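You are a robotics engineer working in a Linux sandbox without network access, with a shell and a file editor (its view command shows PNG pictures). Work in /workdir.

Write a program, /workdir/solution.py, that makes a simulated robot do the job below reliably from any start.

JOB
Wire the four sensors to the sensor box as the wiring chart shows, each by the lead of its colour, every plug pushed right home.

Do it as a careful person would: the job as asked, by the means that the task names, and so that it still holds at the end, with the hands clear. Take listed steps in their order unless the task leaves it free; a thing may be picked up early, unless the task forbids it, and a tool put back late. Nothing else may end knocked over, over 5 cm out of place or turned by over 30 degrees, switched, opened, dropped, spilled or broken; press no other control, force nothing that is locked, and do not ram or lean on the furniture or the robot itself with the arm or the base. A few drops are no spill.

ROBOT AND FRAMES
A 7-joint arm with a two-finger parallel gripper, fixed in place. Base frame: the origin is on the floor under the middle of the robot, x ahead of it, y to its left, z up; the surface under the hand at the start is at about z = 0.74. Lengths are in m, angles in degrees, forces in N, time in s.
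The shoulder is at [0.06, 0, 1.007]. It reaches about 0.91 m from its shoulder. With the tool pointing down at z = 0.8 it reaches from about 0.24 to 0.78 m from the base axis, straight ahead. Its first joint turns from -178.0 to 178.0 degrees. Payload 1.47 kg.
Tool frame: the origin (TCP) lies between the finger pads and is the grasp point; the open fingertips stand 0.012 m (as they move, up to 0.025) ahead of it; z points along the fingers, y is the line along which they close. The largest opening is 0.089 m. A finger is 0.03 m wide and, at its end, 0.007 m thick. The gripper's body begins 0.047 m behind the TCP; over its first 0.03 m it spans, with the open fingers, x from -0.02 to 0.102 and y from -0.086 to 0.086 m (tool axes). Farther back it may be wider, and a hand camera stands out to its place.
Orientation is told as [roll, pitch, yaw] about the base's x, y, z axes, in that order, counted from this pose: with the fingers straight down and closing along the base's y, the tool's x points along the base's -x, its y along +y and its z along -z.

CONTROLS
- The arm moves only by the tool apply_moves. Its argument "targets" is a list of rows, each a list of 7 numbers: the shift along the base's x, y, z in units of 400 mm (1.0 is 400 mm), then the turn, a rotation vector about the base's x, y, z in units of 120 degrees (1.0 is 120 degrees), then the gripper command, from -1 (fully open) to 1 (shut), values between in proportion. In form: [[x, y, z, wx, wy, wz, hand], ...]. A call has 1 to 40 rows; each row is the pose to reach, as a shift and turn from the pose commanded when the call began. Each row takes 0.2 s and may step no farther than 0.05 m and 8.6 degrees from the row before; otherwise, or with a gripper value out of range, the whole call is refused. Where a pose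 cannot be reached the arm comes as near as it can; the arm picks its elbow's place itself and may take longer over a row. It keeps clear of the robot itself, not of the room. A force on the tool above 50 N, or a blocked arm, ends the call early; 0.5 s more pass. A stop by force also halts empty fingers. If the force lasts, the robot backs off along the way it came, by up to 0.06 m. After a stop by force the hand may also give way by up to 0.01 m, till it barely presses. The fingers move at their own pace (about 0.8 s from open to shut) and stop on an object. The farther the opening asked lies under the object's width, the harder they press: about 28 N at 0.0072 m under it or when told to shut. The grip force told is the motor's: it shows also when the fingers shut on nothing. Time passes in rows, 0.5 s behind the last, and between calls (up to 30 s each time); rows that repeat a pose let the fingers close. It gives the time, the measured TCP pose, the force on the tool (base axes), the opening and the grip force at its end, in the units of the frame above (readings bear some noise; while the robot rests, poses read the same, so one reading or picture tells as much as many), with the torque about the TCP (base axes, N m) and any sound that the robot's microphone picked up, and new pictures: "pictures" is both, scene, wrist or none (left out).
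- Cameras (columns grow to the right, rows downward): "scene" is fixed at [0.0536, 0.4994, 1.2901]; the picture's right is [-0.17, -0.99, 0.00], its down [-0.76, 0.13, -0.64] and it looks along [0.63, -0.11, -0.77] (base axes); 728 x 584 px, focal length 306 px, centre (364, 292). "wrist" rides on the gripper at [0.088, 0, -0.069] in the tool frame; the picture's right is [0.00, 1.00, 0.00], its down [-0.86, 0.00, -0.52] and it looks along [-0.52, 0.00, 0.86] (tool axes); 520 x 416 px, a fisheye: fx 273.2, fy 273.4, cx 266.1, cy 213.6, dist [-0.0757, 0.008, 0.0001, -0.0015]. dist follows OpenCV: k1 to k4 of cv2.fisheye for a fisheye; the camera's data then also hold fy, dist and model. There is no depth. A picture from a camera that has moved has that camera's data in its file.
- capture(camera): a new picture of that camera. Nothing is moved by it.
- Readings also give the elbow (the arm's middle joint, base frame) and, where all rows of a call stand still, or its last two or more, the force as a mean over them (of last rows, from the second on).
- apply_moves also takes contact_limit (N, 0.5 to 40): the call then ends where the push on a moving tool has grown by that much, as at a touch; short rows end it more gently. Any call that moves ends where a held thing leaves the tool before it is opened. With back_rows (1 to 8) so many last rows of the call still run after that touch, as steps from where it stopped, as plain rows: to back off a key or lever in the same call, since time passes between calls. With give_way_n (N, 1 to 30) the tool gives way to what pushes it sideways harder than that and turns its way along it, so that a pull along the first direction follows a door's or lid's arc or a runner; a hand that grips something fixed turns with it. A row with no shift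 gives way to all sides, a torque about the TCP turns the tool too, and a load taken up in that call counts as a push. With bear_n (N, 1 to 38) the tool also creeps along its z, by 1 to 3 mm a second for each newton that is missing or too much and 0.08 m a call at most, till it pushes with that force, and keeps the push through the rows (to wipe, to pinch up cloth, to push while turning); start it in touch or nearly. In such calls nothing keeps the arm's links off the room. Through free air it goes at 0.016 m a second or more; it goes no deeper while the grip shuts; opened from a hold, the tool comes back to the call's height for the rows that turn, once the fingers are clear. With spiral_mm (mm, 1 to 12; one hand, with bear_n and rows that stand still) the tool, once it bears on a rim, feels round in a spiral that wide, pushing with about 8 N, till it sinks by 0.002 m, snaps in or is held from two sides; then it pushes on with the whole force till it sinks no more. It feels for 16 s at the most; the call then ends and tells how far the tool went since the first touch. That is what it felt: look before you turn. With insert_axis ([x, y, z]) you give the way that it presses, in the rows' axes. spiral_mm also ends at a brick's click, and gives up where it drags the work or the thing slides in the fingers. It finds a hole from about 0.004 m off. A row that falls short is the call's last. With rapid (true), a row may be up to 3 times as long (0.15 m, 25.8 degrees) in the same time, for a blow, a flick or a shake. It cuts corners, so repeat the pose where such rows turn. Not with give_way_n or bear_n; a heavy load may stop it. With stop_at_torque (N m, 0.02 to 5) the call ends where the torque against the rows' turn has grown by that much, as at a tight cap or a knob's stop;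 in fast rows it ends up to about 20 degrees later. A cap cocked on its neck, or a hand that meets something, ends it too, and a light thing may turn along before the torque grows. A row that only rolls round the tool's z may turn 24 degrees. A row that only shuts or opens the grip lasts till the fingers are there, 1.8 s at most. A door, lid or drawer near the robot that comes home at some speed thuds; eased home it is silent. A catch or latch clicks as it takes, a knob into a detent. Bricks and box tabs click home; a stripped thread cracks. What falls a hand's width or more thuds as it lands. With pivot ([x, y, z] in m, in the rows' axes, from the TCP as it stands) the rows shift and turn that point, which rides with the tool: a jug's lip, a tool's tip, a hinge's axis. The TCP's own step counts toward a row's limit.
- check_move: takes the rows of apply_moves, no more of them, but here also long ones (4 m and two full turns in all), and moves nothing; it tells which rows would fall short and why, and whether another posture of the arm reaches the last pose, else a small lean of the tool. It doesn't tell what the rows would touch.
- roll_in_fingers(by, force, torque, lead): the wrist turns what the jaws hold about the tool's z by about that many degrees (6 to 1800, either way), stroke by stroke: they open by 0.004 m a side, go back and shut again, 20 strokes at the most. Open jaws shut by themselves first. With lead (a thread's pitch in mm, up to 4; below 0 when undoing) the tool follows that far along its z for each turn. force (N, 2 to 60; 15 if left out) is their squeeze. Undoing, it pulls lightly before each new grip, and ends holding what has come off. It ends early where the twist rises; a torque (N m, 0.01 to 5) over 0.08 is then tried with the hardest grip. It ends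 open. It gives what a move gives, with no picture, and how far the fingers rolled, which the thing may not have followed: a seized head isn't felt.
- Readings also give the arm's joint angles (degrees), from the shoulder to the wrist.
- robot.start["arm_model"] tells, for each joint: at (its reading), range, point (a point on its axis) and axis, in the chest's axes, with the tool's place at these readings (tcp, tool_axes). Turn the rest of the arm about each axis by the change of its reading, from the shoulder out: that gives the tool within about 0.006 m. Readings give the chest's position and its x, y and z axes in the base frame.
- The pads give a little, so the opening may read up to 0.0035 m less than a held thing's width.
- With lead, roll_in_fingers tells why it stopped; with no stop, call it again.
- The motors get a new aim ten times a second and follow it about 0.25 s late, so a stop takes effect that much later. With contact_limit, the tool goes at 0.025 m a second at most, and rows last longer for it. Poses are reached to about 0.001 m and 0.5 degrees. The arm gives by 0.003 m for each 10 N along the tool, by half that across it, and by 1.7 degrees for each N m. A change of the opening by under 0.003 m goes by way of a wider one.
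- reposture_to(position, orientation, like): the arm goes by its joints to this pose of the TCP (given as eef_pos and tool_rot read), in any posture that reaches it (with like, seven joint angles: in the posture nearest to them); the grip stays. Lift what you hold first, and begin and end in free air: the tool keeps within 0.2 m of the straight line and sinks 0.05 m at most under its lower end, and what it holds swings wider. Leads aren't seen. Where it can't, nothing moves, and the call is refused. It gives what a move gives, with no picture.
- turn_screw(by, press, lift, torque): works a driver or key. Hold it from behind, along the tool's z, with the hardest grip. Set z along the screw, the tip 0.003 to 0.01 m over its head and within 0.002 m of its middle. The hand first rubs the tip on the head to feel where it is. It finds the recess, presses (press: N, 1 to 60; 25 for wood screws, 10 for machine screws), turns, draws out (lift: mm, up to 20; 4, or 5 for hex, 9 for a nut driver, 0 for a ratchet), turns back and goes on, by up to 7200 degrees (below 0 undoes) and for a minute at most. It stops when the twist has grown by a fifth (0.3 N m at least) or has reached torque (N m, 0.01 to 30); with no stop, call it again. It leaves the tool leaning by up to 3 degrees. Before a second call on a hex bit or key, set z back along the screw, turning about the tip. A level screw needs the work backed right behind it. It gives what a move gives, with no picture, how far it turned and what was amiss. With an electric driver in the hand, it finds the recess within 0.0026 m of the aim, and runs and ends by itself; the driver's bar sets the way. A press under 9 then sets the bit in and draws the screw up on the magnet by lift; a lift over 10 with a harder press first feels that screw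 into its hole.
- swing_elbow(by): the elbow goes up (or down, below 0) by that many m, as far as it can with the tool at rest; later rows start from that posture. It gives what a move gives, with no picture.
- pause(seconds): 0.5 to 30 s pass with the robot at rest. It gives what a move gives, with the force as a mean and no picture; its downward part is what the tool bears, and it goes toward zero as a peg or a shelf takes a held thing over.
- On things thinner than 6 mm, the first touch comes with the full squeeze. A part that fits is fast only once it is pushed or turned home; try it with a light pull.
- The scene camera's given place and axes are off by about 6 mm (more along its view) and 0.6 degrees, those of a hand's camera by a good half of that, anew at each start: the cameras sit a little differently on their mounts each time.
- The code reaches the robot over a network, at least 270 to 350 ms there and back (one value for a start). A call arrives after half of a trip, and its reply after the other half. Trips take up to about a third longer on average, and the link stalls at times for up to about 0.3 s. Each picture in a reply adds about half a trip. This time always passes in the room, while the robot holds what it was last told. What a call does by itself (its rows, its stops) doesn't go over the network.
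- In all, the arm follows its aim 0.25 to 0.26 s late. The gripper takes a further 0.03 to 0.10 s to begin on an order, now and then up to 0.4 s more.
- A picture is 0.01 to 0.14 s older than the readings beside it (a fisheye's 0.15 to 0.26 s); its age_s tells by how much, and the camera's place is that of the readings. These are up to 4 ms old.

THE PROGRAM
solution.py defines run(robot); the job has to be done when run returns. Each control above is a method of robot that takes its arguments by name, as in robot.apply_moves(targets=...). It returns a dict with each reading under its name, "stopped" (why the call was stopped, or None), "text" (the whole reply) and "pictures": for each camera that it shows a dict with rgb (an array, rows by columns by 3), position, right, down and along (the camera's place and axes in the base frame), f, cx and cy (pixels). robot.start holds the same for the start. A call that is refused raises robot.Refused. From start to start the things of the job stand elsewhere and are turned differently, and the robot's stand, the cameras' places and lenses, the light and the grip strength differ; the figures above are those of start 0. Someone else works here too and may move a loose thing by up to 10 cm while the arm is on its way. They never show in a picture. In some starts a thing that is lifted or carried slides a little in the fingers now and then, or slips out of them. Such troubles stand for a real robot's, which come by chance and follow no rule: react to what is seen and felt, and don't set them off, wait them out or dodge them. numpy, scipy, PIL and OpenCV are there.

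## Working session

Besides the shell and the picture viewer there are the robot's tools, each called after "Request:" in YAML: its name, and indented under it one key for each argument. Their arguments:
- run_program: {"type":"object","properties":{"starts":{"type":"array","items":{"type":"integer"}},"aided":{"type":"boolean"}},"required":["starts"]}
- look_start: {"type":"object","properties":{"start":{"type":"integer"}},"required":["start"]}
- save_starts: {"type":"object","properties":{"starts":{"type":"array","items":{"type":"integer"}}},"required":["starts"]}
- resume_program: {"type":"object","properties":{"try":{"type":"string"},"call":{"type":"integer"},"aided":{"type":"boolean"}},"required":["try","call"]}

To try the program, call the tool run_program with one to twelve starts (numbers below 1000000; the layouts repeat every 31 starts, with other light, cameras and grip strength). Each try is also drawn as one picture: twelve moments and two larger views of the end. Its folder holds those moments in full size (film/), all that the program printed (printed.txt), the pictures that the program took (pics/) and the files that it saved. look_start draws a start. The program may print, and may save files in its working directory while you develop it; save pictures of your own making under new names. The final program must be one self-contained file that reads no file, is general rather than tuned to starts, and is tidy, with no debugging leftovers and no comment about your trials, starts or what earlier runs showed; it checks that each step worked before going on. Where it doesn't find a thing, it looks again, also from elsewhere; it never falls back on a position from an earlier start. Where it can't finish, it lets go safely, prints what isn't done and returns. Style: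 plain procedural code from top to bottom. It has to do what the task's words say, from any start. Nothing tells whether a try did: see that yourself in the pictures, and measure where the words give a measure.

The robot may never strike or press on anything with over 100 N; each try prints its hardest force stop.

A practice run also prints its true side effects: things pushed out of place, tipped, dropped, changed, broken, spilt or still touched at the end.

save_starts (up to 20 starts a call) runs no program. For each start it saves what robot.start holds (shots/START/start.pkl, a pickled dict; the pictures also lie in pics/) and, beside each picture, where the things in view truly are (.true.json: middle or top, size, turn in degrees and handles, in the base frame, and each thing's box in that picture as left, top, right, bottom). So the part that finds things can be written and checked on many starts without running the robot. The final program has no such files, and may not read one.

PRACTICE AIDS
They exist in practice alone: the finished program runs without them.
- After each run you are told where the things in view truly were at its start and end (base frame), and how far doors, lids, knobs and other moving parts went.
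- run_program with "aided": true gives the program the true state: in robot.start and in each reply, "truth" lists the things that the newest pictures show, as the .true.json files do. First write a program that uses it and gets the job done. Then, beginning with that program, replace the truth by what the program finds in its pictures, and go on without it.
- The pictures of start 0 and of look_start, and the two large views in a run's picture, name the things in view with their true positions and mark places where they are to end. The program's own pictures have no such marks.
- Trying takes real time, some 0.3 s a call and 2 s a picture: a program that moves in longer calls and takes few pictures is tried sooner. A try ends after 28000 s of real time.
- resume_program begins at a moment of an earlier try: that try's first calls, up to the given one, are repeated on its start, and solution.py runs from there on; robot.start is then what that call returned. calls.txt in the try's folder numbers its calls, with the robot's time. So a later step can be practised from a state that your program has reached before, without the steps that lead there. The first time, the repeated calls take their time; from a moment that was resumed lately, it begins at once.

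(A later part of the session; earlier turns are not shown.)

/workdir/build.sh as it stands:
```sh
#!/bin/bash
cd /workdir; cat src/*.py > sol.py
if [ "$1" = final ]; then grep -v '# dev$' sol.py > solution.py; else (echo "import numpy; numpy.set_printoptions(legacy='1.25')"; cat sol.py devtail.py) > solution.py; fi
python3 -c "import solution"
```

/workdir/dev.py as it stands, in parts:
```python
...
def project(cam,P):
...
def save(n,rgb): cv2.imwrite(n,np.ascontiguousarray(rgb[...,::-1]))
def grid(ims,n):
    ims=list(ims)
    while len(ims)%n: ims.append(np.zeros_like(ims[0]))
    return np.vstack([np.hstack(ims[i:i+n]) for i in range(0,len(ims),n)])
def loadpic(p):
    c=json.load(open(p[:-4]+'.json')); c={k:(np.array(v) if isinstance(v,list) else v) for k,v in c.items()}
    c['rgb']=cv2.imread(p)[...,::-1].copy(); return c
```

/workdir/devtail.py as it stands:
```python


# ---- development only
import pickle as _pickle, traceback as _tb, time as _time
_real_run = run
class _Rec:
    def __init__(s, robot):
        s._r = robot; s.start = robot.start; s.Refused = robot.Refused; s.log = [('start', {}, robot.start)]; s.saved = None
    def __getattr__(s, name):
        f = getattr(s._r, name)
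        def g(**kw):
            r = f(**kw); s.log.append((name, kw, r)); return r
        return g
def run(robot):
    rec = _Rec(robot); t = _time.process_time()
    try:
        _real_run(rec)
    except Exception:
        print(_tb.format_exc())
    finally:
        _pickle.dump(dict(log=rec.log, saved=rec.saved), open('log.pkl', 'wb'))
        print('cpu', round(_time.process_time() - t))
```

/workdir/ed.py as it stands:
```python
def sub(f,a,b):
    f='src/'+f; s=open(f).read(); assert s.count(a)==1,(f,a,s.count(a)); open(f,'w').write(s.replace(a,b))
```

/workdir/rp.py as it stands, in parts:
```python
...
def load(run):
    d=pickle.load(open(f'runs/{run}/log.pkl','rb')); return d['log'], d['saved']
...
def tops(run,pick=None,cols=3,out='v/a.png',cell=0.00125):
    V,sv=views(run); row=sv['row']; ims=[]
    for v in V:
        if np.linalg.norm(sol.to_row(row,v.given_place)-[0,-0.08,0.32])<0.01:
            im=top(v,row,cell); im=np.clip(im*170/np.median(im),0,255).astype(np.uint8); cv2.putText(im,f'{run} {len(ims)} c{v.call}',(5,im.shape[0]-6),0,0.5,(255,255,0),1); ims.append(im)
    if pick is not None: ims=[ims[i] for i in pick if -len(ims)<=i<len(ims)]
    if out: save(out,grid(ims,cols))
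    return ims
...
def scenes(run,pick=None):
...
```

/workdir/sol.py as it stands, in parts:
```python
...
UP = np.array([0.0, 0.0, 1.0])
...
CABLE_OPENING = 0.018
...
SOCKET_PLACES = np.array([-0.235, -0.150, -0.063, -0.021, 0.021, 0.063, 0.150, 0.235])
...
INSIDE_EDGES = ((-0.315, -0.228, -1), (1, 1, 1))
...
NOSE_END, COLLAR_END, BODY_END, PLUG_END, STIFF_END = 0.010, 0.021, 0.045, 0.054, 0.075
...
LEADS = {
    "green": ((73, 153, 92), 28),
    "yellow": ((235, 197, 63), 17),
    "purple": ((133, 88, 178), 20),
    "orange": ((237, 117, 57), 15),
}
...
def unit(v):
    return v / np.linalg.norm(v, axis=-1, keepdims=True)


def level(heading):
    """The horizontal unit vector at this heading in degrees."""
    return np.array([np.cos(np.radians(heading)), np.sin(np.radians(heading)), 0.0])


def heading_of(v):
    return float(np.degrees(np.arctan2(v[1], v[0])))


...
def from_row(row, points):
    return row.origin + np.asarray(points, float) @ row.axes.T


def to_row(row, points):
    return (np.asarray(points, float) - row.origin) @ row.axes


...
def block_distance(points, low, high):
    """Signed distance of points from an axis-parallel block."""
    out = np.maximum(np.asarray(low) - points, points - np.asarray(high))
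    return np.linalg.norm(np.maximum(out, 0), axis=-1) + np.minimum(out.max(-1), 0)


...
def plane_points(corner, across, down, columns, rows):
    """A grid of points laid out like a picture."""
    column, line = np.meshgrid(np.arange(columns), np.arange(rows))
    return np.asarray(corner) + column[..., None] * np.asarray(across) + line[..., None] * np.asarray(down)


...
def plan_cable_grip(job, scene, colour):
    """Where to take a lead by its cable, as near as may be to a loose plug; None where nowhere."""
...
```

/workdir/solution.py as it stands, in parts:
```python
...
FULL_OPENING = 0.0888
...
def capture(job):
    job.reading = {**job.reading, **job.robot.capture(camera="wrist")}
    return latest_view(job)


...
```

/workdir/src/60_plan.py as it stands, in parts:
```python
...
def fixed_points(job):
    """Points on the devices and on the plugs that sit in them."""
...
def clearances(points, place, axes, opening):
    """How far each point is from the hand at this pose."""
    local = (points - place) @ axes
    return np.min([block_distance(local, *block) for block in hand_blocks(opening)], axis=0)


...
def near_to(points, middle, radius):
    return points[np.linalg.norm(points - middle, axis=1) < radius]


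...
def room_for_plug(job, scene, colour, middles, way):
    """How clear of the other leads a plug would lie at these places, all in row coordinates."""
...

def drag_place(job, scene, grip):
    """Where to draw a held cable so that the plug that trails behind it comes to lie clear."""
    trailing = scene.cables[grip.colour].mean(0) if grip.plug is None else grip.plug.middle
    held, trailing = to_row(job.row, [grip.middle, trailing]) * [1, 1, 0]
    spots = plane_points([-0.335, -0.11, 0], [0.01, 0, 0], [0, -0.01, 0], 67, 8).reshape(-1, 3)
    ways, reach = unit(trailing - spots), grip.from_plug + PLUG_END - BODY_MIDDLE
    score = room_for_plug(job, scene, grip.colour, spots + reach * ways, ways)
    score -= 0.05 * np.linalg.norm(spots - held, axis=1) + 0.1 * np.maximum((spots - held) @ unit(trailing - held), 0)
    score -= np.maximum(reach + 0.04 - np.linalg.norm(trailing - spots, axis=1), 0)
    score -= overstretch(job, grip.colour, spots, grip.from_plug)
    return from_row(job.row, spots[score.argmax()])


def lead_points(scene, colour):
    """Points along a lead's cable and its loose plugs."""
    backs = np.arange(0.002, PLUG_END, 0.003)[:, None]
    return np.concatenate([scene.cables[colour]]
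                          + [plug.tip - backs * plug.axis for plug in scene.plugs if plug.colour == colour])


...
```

```bash
cd /workdir && cat > seq.py <<'E'
import glob,cv2,sys,numpy as np,rp,sol
from dev import *
run,src=sys.argv[1:3]; row=rp.load(src)[1]['row']; cols=int(sys.argv[3]) if len(sys.argv)>3 else 4
fs=sorted(glob.glob(f'runs/{run}/pics/*scene.png'))
if len(sys.argv)>4: fs=[fs[int(i)] for i in sys.argv[4].split(',')]
ims=[]
for f in fs:
    c=loadpic(f); uv=project(c,sol.from_row(row,[[-0.34,-0.3,0],[0.2,-0.3,-0.03],[0.2,0,0.1],[-0.34,0,0.16]])); a=uv.min(0).astype(int).clip(0); b=uv.max(0).astype(int)
    im=c['rgb'][a[1]:b[1],a[0]:b[0]]; k=1580/cols/im.shape[1]; ims.append(cv2.resize(im,None,fx=k,fy=k,interpolation=cv2.INTER_CUBIC))
save('v/a.png',grid(ims,cols))
E
python3 seq.py 031_start125 030_start125 4 0,1,2,3,4,5,6,8
```

```text
(no output)
```

View /workdir/v/a.png

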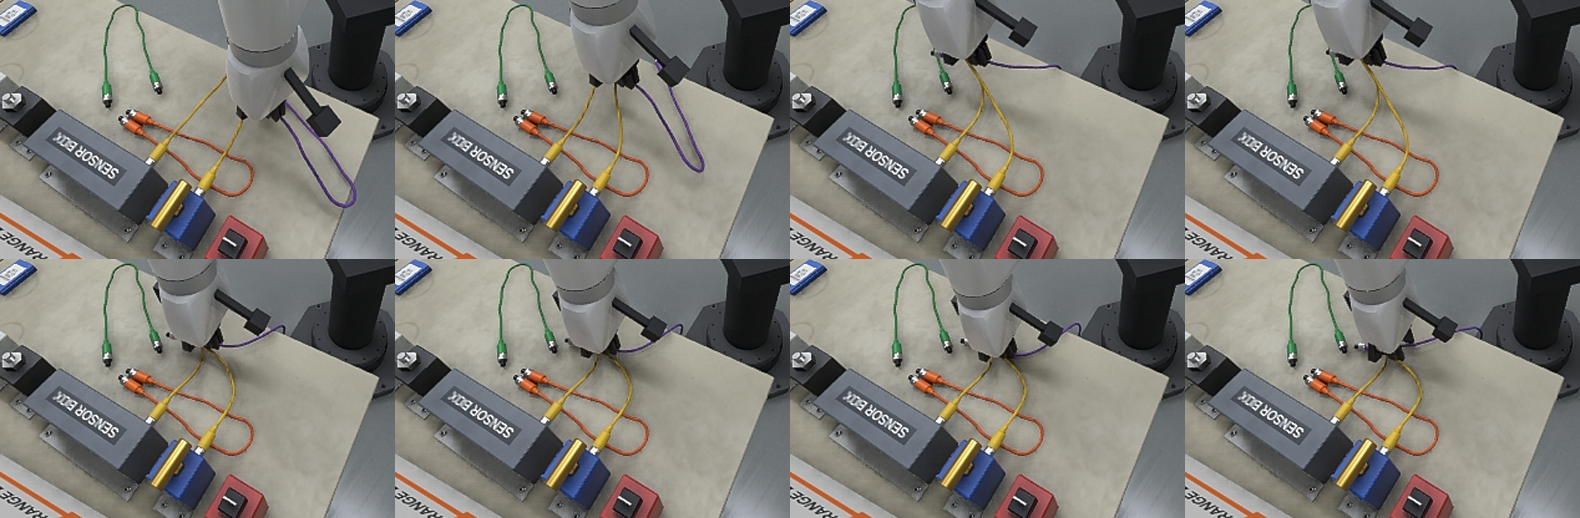

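```bash
cd /workdir && ./build.sh && cat > t5.py <<'E'
import glob,re,pickle,rp,sol,numpy as np
from multiprocessing import Pool
def work(run):
    T=open(f'runs/{run}/printed.txt').read(); rs={int(m[1]):m[2] for m in re.finditer(r'^(\d+) cable (\w+)',T,re.M)}
    if not rs: return []
    ims=rp.tops(run,out=None); out=[]
    for n,job,sc in rp.scenes(run,list(rs)):
        if rs[n] not in job.plugged.values():
            sc.views=None; out.append((run,n,rs[n],job,sc,ims[n]))
    return out
if __name__=='__main__':
    runs=[r[5:] for r in sorted(glob.glob('runs/0[23][024]_start*')) if r[5:8] in('020','022','024','030')]
    with Pool(4) as p: C=sum(p.map(work,runs),[])
    pickle.dump(C,open('cables.pkl','wb')); print(len(C),len(runs))
E
nproc; time python3 t5.py && python3 - <<'E'
import pickle,cv2,sol,numpy as np
from dev import *
C=pickle.load(open('cables.pkl','rb')); ims=[]
for k,(run,n,c,job,sc,im) in enumerate(C):
    im=im.copy(); g=sol.plan_cable_grip(job,sc,c)
    if g is not None:
        p=sol.to_row(job.row,g.middle); cv2.circle(im,(int((p[0]+.33)/.00125),int((.04-p[1])/.00125)),9,(255,0,0),2)
    cv2.putText(im,f'{k} {c}',(400,270),0,0.7,(255,255,255),2); ims.append(cv2.resize(im,None,fx=0.72,fy=0.72,interpolation=cv2.INTER_AREA))
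save('v/a.png',grid(ims[:20],4)); save('v/b.png',grid(ims[20:],4))
E
```

```text
2
47 41
real	2m30.562s
user	4m49.319s
sys	0m4.249s
```

View /workdir/v/a.png

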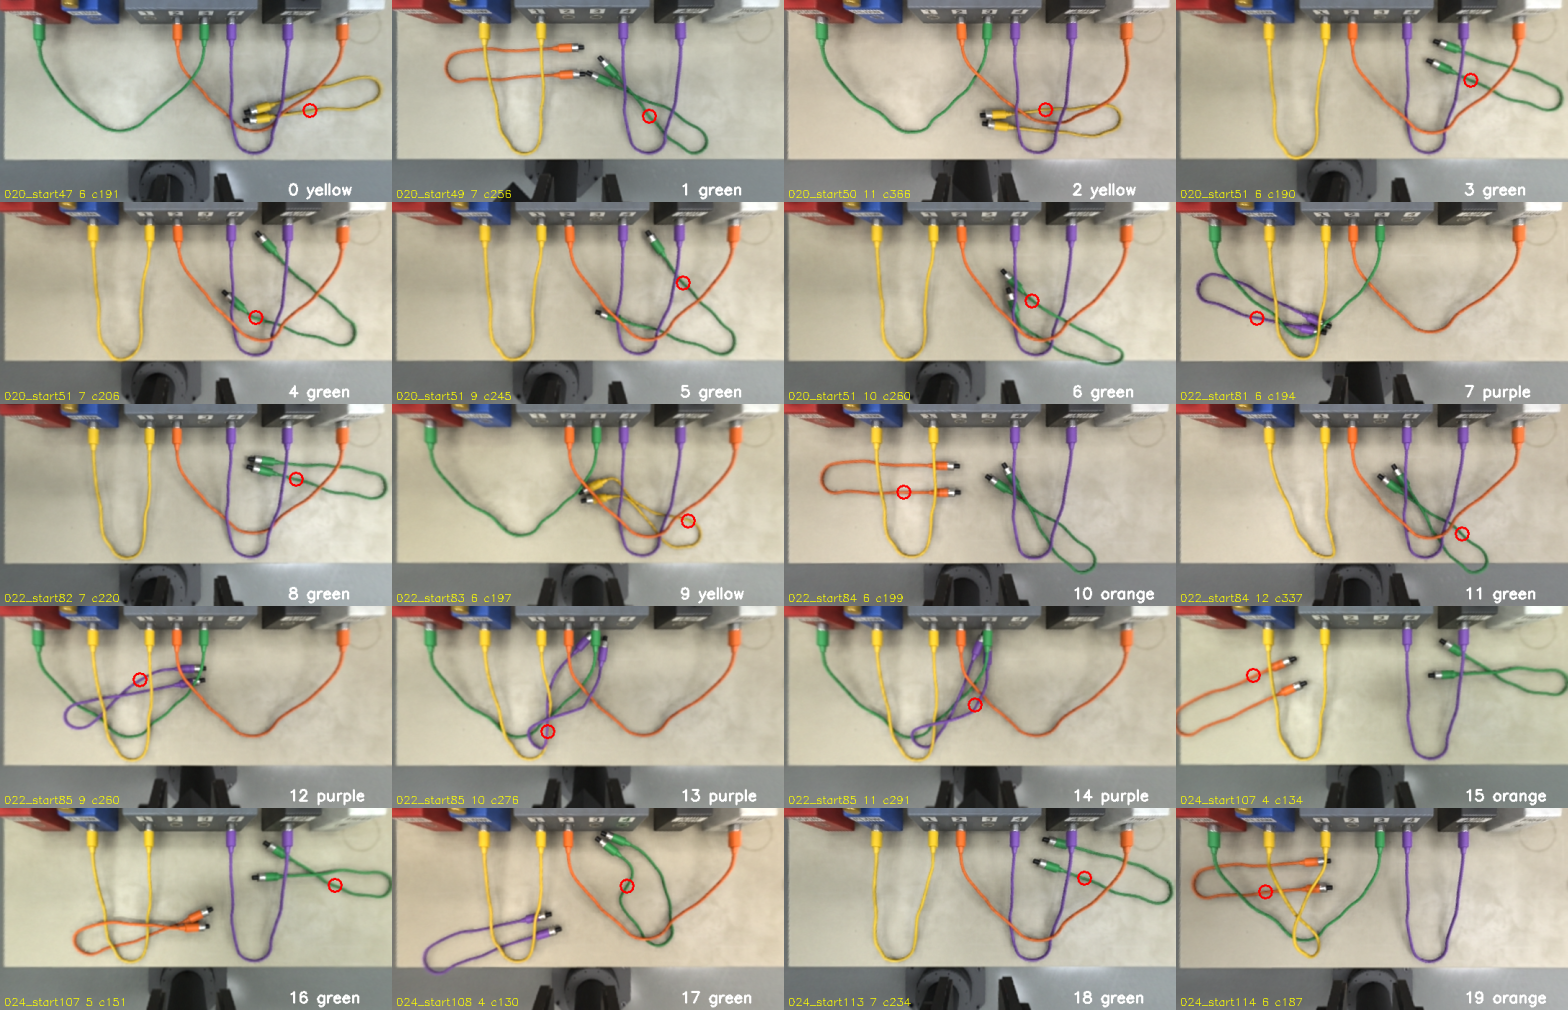

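View /workdir/v/b.png

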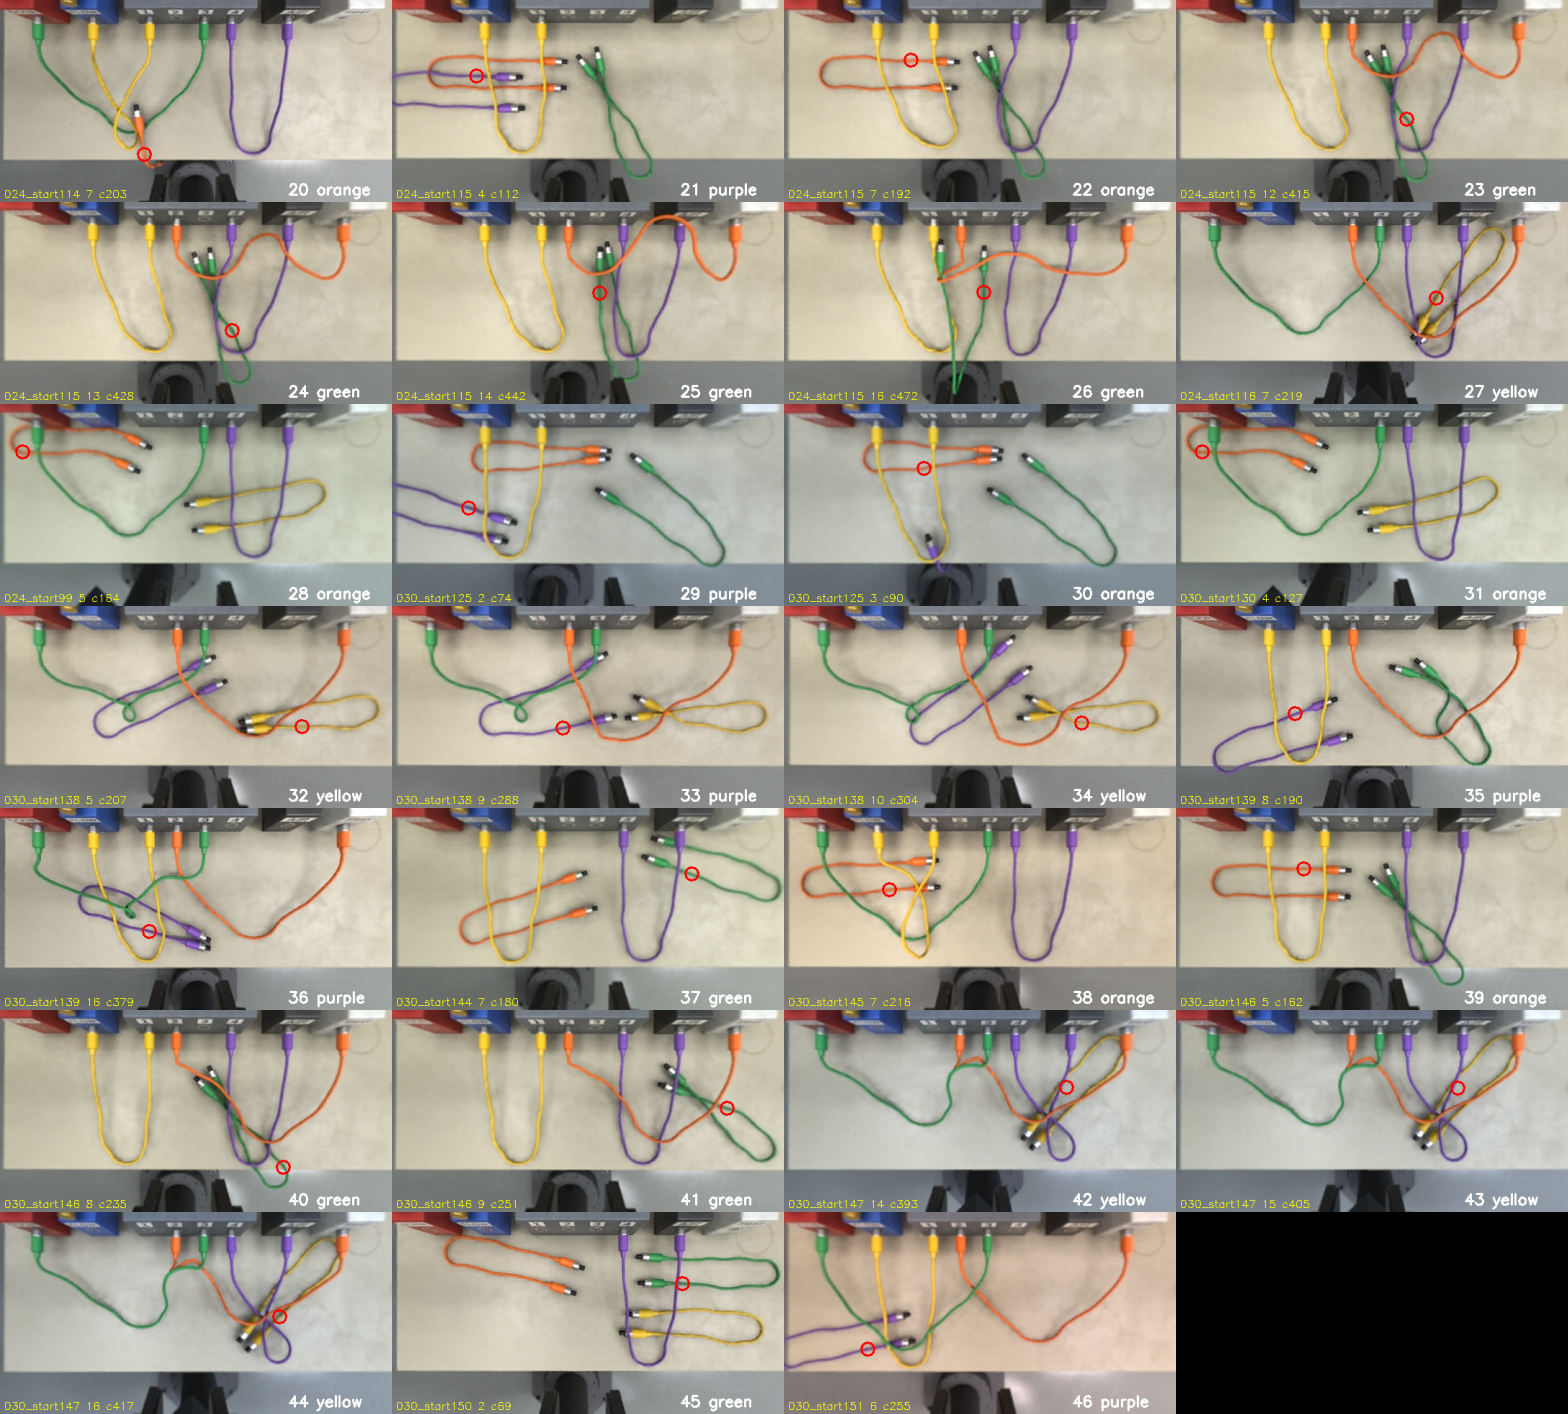

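```bash
cd /workdir && cat > t6.py <<'E'
import glob,re,rp,sol,numpy as np
np.set_printoptions(legacy='1.25',suppress=True,linewidth=200)
for r in sorted(glob.glob('runs/0[23][024]_start*')):
    if r[5:8] not in('022','024','030'): continue
    run=r[5:]; log,sv=rp.load(run); ev=[]
    for i,(n,kw,x) in enumerate(log):
        h=str(x.get('heard','') or '')
        if h and 'eef_pos' in x:
            p=sol.to_row(sv['row'],x['eef_pos']); k=int(np.argmin(abs(sol.SOCKET_PLACES-p[0]))); w=x['gripper_width']
            at=abs(sol.SOCKET_PLACES[k]-p[0])<0.006 and p[2]<0.07 and p[1]>-0.07
            if h=='snap' and at and w>0.013: continue
            if h=='pop' and kw.get('contact_limit')==30: continue
            ev.append(f"{i}:{h}"+(f"@{k}" if at else '')+f" w{w*1000:.0f}")
    T=open(r+'/printed.txt').read()
    if ev or 'empty' in T: print(run,ev,re.findall(r'empty \d',T))
for run,s in(('030_start151',1),('030_start147',3)):
    log,sv=rp.load(run); print(run)
    rows=[(i,x) for i,(n,kw,x) in enumerate(log) if 'eef_pos' in x and i>len(log)-200 and abs(x['gripper_width']-0.010)<0.002 and abs(sol.to_row(sv['row'],x['eef_pos'])[0]-sol.SOCKET_PLACES[s])<0.01][:17]
    for i,x in rows[2:]: print(i,((np.array(x['eef_pos'])-sv['sockets'][s])@sv['row'].axes*1000).round(1),(np.array(x.get('mean force',x['ft_force']))@sv['row'].axes).round(1))
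E
python3 t6.py
```

```text
022_start83 ['209:thud, thud w26'] []
024_start114 ['235:thud, thud w26'] []
030_start125 ['99:thud, thud w4'] []
030_start138 ['237:pop w26'] ['empty 3']
030_start139 ['203:pop w26'] ['empty 2']
030_start147 ['280:pop w26'] ['empty 4']
030_start151 ['117:snap@3 w11', '173:snap@7 w10'] []
030_start151
358 [ -0.6 -67.7  15.5] [ 1.1 -1.4  0.9]
359 [ -0.5 -67.7  15.8] [ 0.2 -0.9  0.1]
360 [ -0.5 -57.2  15.8] [-0.6 -1.   0.2]
361 [ -0.3 -56.1  15.4] [ 0.4 -8.4  2.9]
362 [ -0.1 -55.9  15.5] [ 0.5 -8.9  1.4]
363 [ -0.1 -55.7  15.5] [  0.7 -14.5   2.9]
364 [  0.9 -46.3  21. ] [-0.7 -4.3  2.2]
365 [  0.2 -45.1  19.8] [-0.4 -4.3  4.2]
030_start147
555 [  0.4 -67.6  15.7] [-0.1 -3.9  2.8]
556 [ -0.2 -67.8  15.7] [-0.1 -2.3  3.5]
557 [  0.  -66.3  15.9] [-0.3 -2.7  2.8]
558 [ -0.2 -65.8  16.3] [ 0.6 -5.   2.7]
559 [  0.  -64.7  16.1] [-0.1 -6.3  2.7]
560 [ -0.4 -62.9  16.7] [ 0.5 -7.2  2.4]
561 [ -0.3 -61.2  16.7] [-0.2 -9.4  2. ]
562 [ -0.4 -59.4  16.7] [-0.  -9.8  2.4]
563 [ -0.4 -57.4  17.2] [ 0.2 -9.9  2.4]
564 [  0.  -55.2  17.6] [  0.1 -11.    2.7]
565 [  0.  -51.8  19. ] [ 0.3 -9.3  2.8]
566 [ -0.2 -49.4  19.5] [ 0.4 -9.8  3. ]
567 [ -0.2 -47.5  19.2] [ -0.3 -12.3   4.6]
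568 [ -0.3 -45.1  19.7] [  0.4 -11.9   4.4]
569 [ -0.2 -42.2  20.4] [  0.6 -12.6   5.6]
```

```bash
cd /workdir && cat > t7.py <<'E'
import glob,re,rp,sol,numpy as np
np.set_printoptions(legacy='1.25',suppress=True,linewidth=200)
F=[]
for r in sorted(glob.glob('runs/030_start*')):
    run=r[5:]; log,sv=rp.load(run); A=sv['row'].axes
    f=lambda x:(np.array(x.get('mean force',x['ft_force']))@A)
    for i,(n,kw,x) in enumerate(log):
        if 'snap' in str(x.get('heard','')): F.append((-f(log[i-1][2])[1],-f(x)[1]))
        if str(x.get('heard',''))=='pop' and kw.get('contact_limit')!=30:
            print(run)
            for j in range(i-4,i+2):
                m,k,y=log[j]; print('  ',j,m,k.get('contact_limit'),str(y['stopped'])[:18],(sol.to_row(sv['row'],y['eef_pos'])*1000).round(),f(y).round(1),y['gripper_width'],y.get('heard',''))
F=np.array(F); print(len(F),np.percentile(F,[5,25,50,75,95,100],axis=0).round(1).T)
E
python3 t7.py
```

```text
030_start138
   233 apply_moves 4 stopped in row 9:  [  21. -160.   80.] [ 0.4  2.5 -1.4] 0.0154 
   234 apply_moves 3 stopped in row 11: [  20. -159.   36.] [0.4 0.8 0.3] 0.0154 
   235 apply_moves None None [  20. -158.   36.] [0.2 2.5 0.5] 0.0257 
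   236 apply_moves 8 None [  17. -160.   47.] [0.3 3.  0. ] 0.0257 
   237 apply_moves None None [  17. -162.  181.] [-0.2  1.1  0.2] 0.0257 pop
   238 reposture_to None None [-130. -249.  205.] [-0.1  0.5 -0.5] 0.0257 
030_start139
   199 apply_moves 3 None [ -38. -154.   26.] [ 0.1 -0.6  0.4] 0.0042 
   200 apply_moves None None [ -38. -154.   27.] [ 0.  -0.1 -0.1] 0.0255 
   201 apply_moves 8 None [ -38. -153.   39.] [ 0.1 -0.1  0.3] 0.0255 
   202 apply_moves None None [ -42. -151.  174.] [ -8.3  18.2 -18.1] 0.0243 
   203 reposture_to None None [-131. -249.  205.] [-0.2  0.4 -0.6] 0.0261 pop
   204 apply_moves None None [-129. -249.  205.] [ 0.2  0.1 -0. ] 0.0261 
030_start147
   276 apply_moves None None [-21. -26.  63.] [-0.1 -7.7 -5.1] 0.0146 
   277 apply_moves None None [-21. -27.  63.] [-1.2 -3.7 -5.6] 0.0146 
   278 apply_moves None None [-21. -27.  63.] [-0.1 -1.3 -0.4] 0.0259 
   279 apply_moves 8 None [-20. -28.  79.] [ 0.5 -2.6 -2. ] 0.0259 
   280 apply_moves None None [-21. -27. 187.] [ 0.1 -0.3  0.3] 0.0259 pop
   281 reposture_to None None [-130. -249.  205.] [ 0.5 -0.2  1. ] 0.0259 
100 [[10.  10.8 12.1 12.9 15.1 21.3]
 [ 9.7  9.9 10.2 10.7 14.7 21.1]]
```

```bash
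cd /workdir && ./build.sh && cat >> solution.py <<'E'

def _real_run(robot):
    h = 1 - 2 * 0.026 / FULL_OPENING
    robot.capture(camera="wrist")
    for k in range(6):
        r = robot.apply_moves(targets=[[0, 0, 0.022 / 0.4, 0, 0, 0, h]] * 3, pictures="both")
        print(r["eef_pos"], r["ft_force"], r["gripper_width"], r.get("heard"))
E
```

```text
(no output)
```

Request:
resume_program:
  try: "030_start139"
  call: 201

```text
start 139: the program ran to its end; ended at 620 s after 7 calls; force stops 0; side effects: none; picture: runs/032_start139/film.png
truly, at the start (base frame, m): green lead middle [0.541, 0.33, 0.744]; green plug middle [0.46, 0.401, 0.747], turned -121.0 degrees; green plug middle [0.483, 0.441, 0.747], turned 60.0 degrees; yellow lead middle [0.56, 0.266, 0.743]; yellow plug middle [0.433, 0.278, 0.747], turned 81.0 degrees; yellow plug middle [0.445, 0.322, 0.748], turned -14.0 degrees; purple lead middle [0.174, 0.51, 0.743]; purple plug middle [0.27, 0.424, 0.747], turned 60.0 degrees; purple plug middle [0.294, 0.463, 0.747], turned 61.0 degrees; orange lead middle [0.232, 0.572, 0.743]; orange plug middle [0.344, 0.51, 0.747], turned 73.0 degrees; orange plug middle [0.359, 0.553, 0.747], turned 72.0 degrees; blue case middle [0.679, 0.148, 0.748], turned -42.0 degrees
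truly, at the end (base frame, m): green lead middle [0.456, 0.292, 0.745]; green plug middle [0.481, 0.39, 0.748], turned -175.0 degrees; green plug middle [0.451, 0.415, 0.748], turned 9.0 degrees; yellow lead middle [0.326, 0.48, 0.851]; yellow plug middle [0.339, 0.605, 0.782], turned -144.0 degrees; yellow plug middle [0.4, 0.542, 0.787], turned -164.0 degrees; purple lead middle [0.281, 0.489, 0.743]; purple plug middle [0.32, 0.367, 0.748], turned 30.0 degrees; purple plug middle [0.338, 0.381, 0.748], turned -170.0 degrees; orange lead middle [0.445, 0.349, 0.762]; orange plug middle [0.61, 0.334, 0.78], turned 135.0 degrees; orange plug middle [0.429, 0.515, 0.78], turned 129.0 degrees; wiring chart middle [0.694, 0.679, 0.873], turned -63.0 degrees
truly, parts that move: brown mailer left inner wall turns from 90 (shut) to 0 (open) degrees: -0 at the start, -0 to -0 on the way, -0 at the end; brown mailer left wall top turns from 90 (shut) to 0 (open) degrees: -0 at the start, -0 to -0 on the way, -0 at the end
[0.3201, 0.4303, 0.801] [-0.6, 0.2, -0.5] 0.0259 None
[0.3201, 0.4307, 0.8232] [-0.7, 0.8, 0.2] 0.0254 None
[0.3209, 0.4311, 0.8448] [-0.9, 0.7, -0.1] 0.026 None
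[0.3204, 0.4315, 0.8668] [-0.3, 1.1, -1.7] 0.0255 None
[0.3201, 0.4321, 0.8876] [2.3, 5.0, -3.9] 0.0255 None
[0.3203, 0.4338, 0.9059] [4.8, 12.4, -13.6] 0.0254 None
cpu 0
```

```bash
cd /workdir && python3 - <<'E'
import glob,cv2,numpy as np,rp,sol
from dev import *
W=sorted(glob.glob('runs/032_start139/pics/*wrist.png')); S=sorted(glob.glob('runs/032_start139/pics/*scene.png'))
ims=[cv2.imread(W[i])[...,::-1] for i in (0,2,4,6)]
c=loadpic(S[-1]); u=project(c,[0.32,0.432,0.86]).astype(int)
for f in (S[2],S[-1]): ims.append(cv2.resize(cv2.imread(f)[u[1]-52:u[1]+52,u[0]-65:u[0]+65,::-1],(520,416),interpolation=cv2.INTER_CUBIC))
save('v/a.png',grid(ims,3))
E
```

```text
(no output)
```

View /workdir/v/a.png

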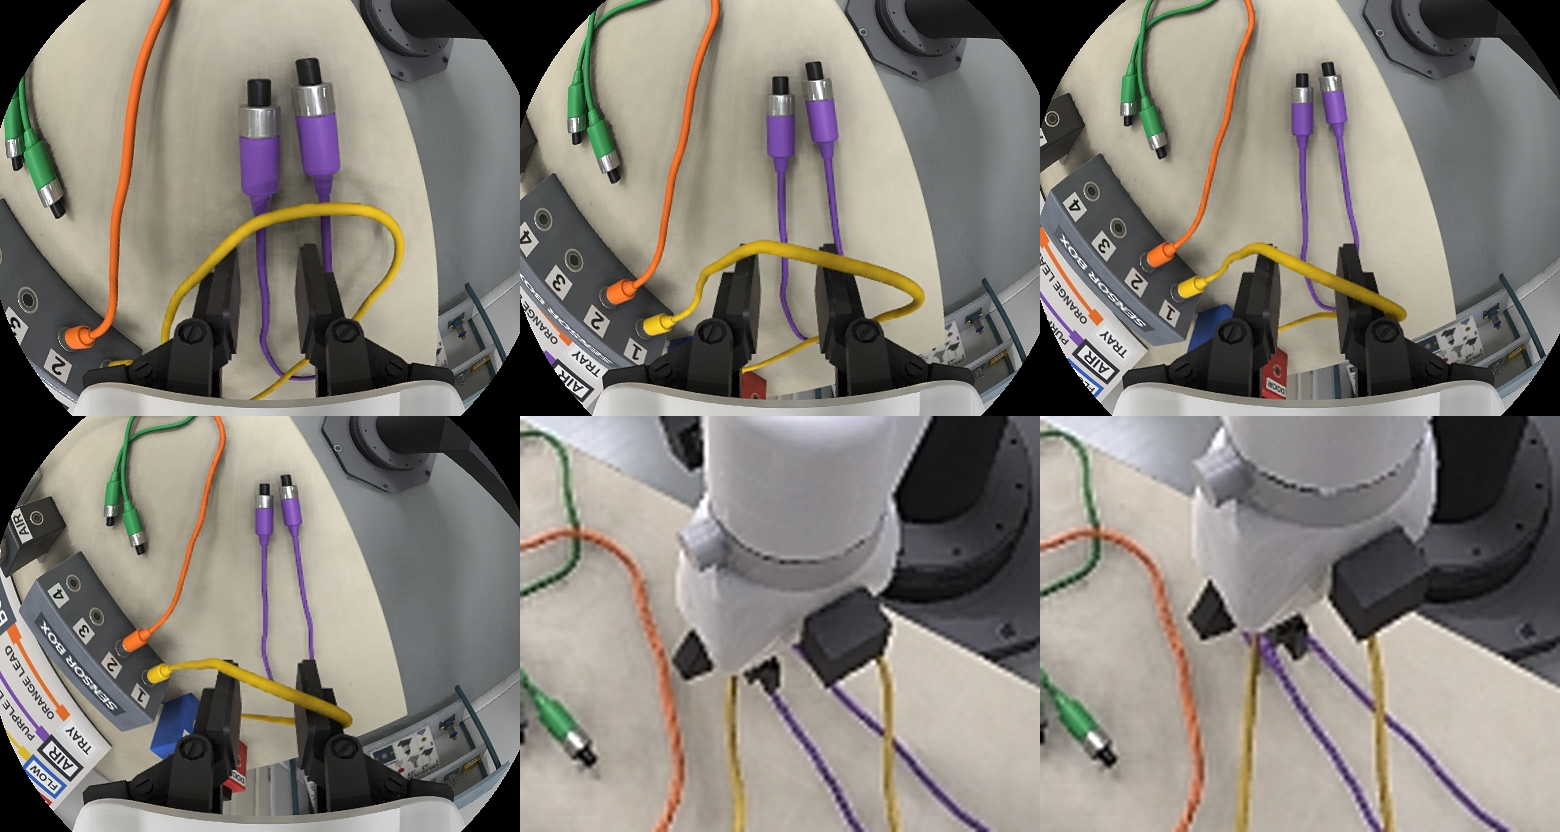

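```bash
cd /workdir && python3 - <<'E'
from ed import sub
sub('60_plan.py','''def drag_place(job, scene, grip):''','''def plan_slide(job, scene, grip):
    """A short slide of a held cable over the bench that leaves its plug lying clear; None if there is none.

    The lead's other plug goes along with the lengthwise part of the slide, and the fingers push other cables aside.
    """
    held, middle = to_row(job.row, [grip.middle, grip.plug.middle]) * [1, 1, 0]
    way = level(heading_of(grip.plug.axis @ job.row.axes))
    slides = plane_points([-0.125, -0.125, 0], [0.01, 0, 0], [0, 0.01, 0], 26, 26).reshape(-1, 3)
    lengths, lengthwise = np.linalg.norm(slides, axis=1), (slides @ way)[:, None] * way
    room = room_for_plug(job, scene, grip.colour, middle + slides, way)
    cost = (0.07 * lengths + np.maximum(block_distance(middle + slides, (-0.27, -0.2, -1), (0.3, -0.085, 1)), 0)
            + np.maximum(block_distance(held + slides, (-0.335, -0.225, -1), (0.335, 0, 1)), 0))
    for twin in scene.plugs:
        if twin.colour == grip.colour and twin is not grip.plug:
            line = to_row(job.row, twin.tip - np.linspace(0.01, STIFF_END, 10)[:, None] * twin.axis) * [1, 1, 0]
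            room = np.minimum(room, cdist(middle + slides - lengthwise, line).min(1) - 0.005)
            cost += np.maximum(block_distance(line[3] + lengthwise, *INSIDE_EDGES) + 0.2 * lengths, 0)
    others = np.concatenate([lead_points(scene, colour) for colour in LEADS if colour != grip.colour])
    others = to_row(job.row, others) * [1, 1, 0] - held
    ahead, beside = unit(slides) @ others.T, np.cross(unit(slides), UP) @ others.T
    pushed = np.where((ahead > 0) & (np.abs(beside) < 0.012), lengths[:, None] + 0.012 - ahead, 0).max(1, initial=0)
    score, fixed = np.minimum(room, 0.036) - cost - 0.25 * pushed, near_to(fixed_points(job), grip.middle, 0.3)
    for best in np.argsort(-score)[:np.sum(score > 0.012)]:
        slide = job.row.axes @ slides[best]
        if clearances(fixed, grip.place + slide, grip.axes, CABLE_OPENING).min(initial=1) > 0.004:
            print("   slide score", round(score[best], 3), round(room[best], 3), round(pushed[best], 3))  # dev
            return slide
    return None


def drag_place(job, scene, grip):''')
E
./build.sh; cat > t8.py <<'E'
import pickle,cv2,sol,numpy as np,io,contextlib
from dev import *
C=pickle.load(open('cables.pkl','rb')); ims=[]
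for k,(run,n,c,job,sc,im) in enumerate(C):
    im=im.copy(); g=sol.plan_cable_grip(job,sc,c); txt=''
    px=lambda P:(lambda p:(int((p[0]+.33)/.00125),int((.04-p[1])/.00125)))(sol.to_row(job.row,P))
    if g is None or g.from_plug>=0.1 or k in(4,5,6,13,14,20,24,25,26,43,42): continue
    cv2.circle(im,px(g.middle),9,(255,0,0),2)
    f=io.StringIO()
    with contextlib.redirect_stdout(f): t=sol.plan_slide(job,sc,g)
    if t is not None:
        cv2.line(im,px(g.middle),px(g.middle+t),(255,0,0),2)
        cv2.arrowedLine(im,px(g.plug.tip+t-0.054*g.plug.axis),px(g.plug.tip+t),(0,0,0),3)
    cv2.putText(im,f'{k} {f.getvalue()[15:-1]}',(260,270),0,0.7,(255,255,255),2); ims.append(cv2.resize(im,None,fx=0.72,fy=0.72,interpolation=cv2.INTER_AREA))
save('v/a.png',grid(ims,4)); print(len(ims))
E
python3 t8.py
```

```text
31
```

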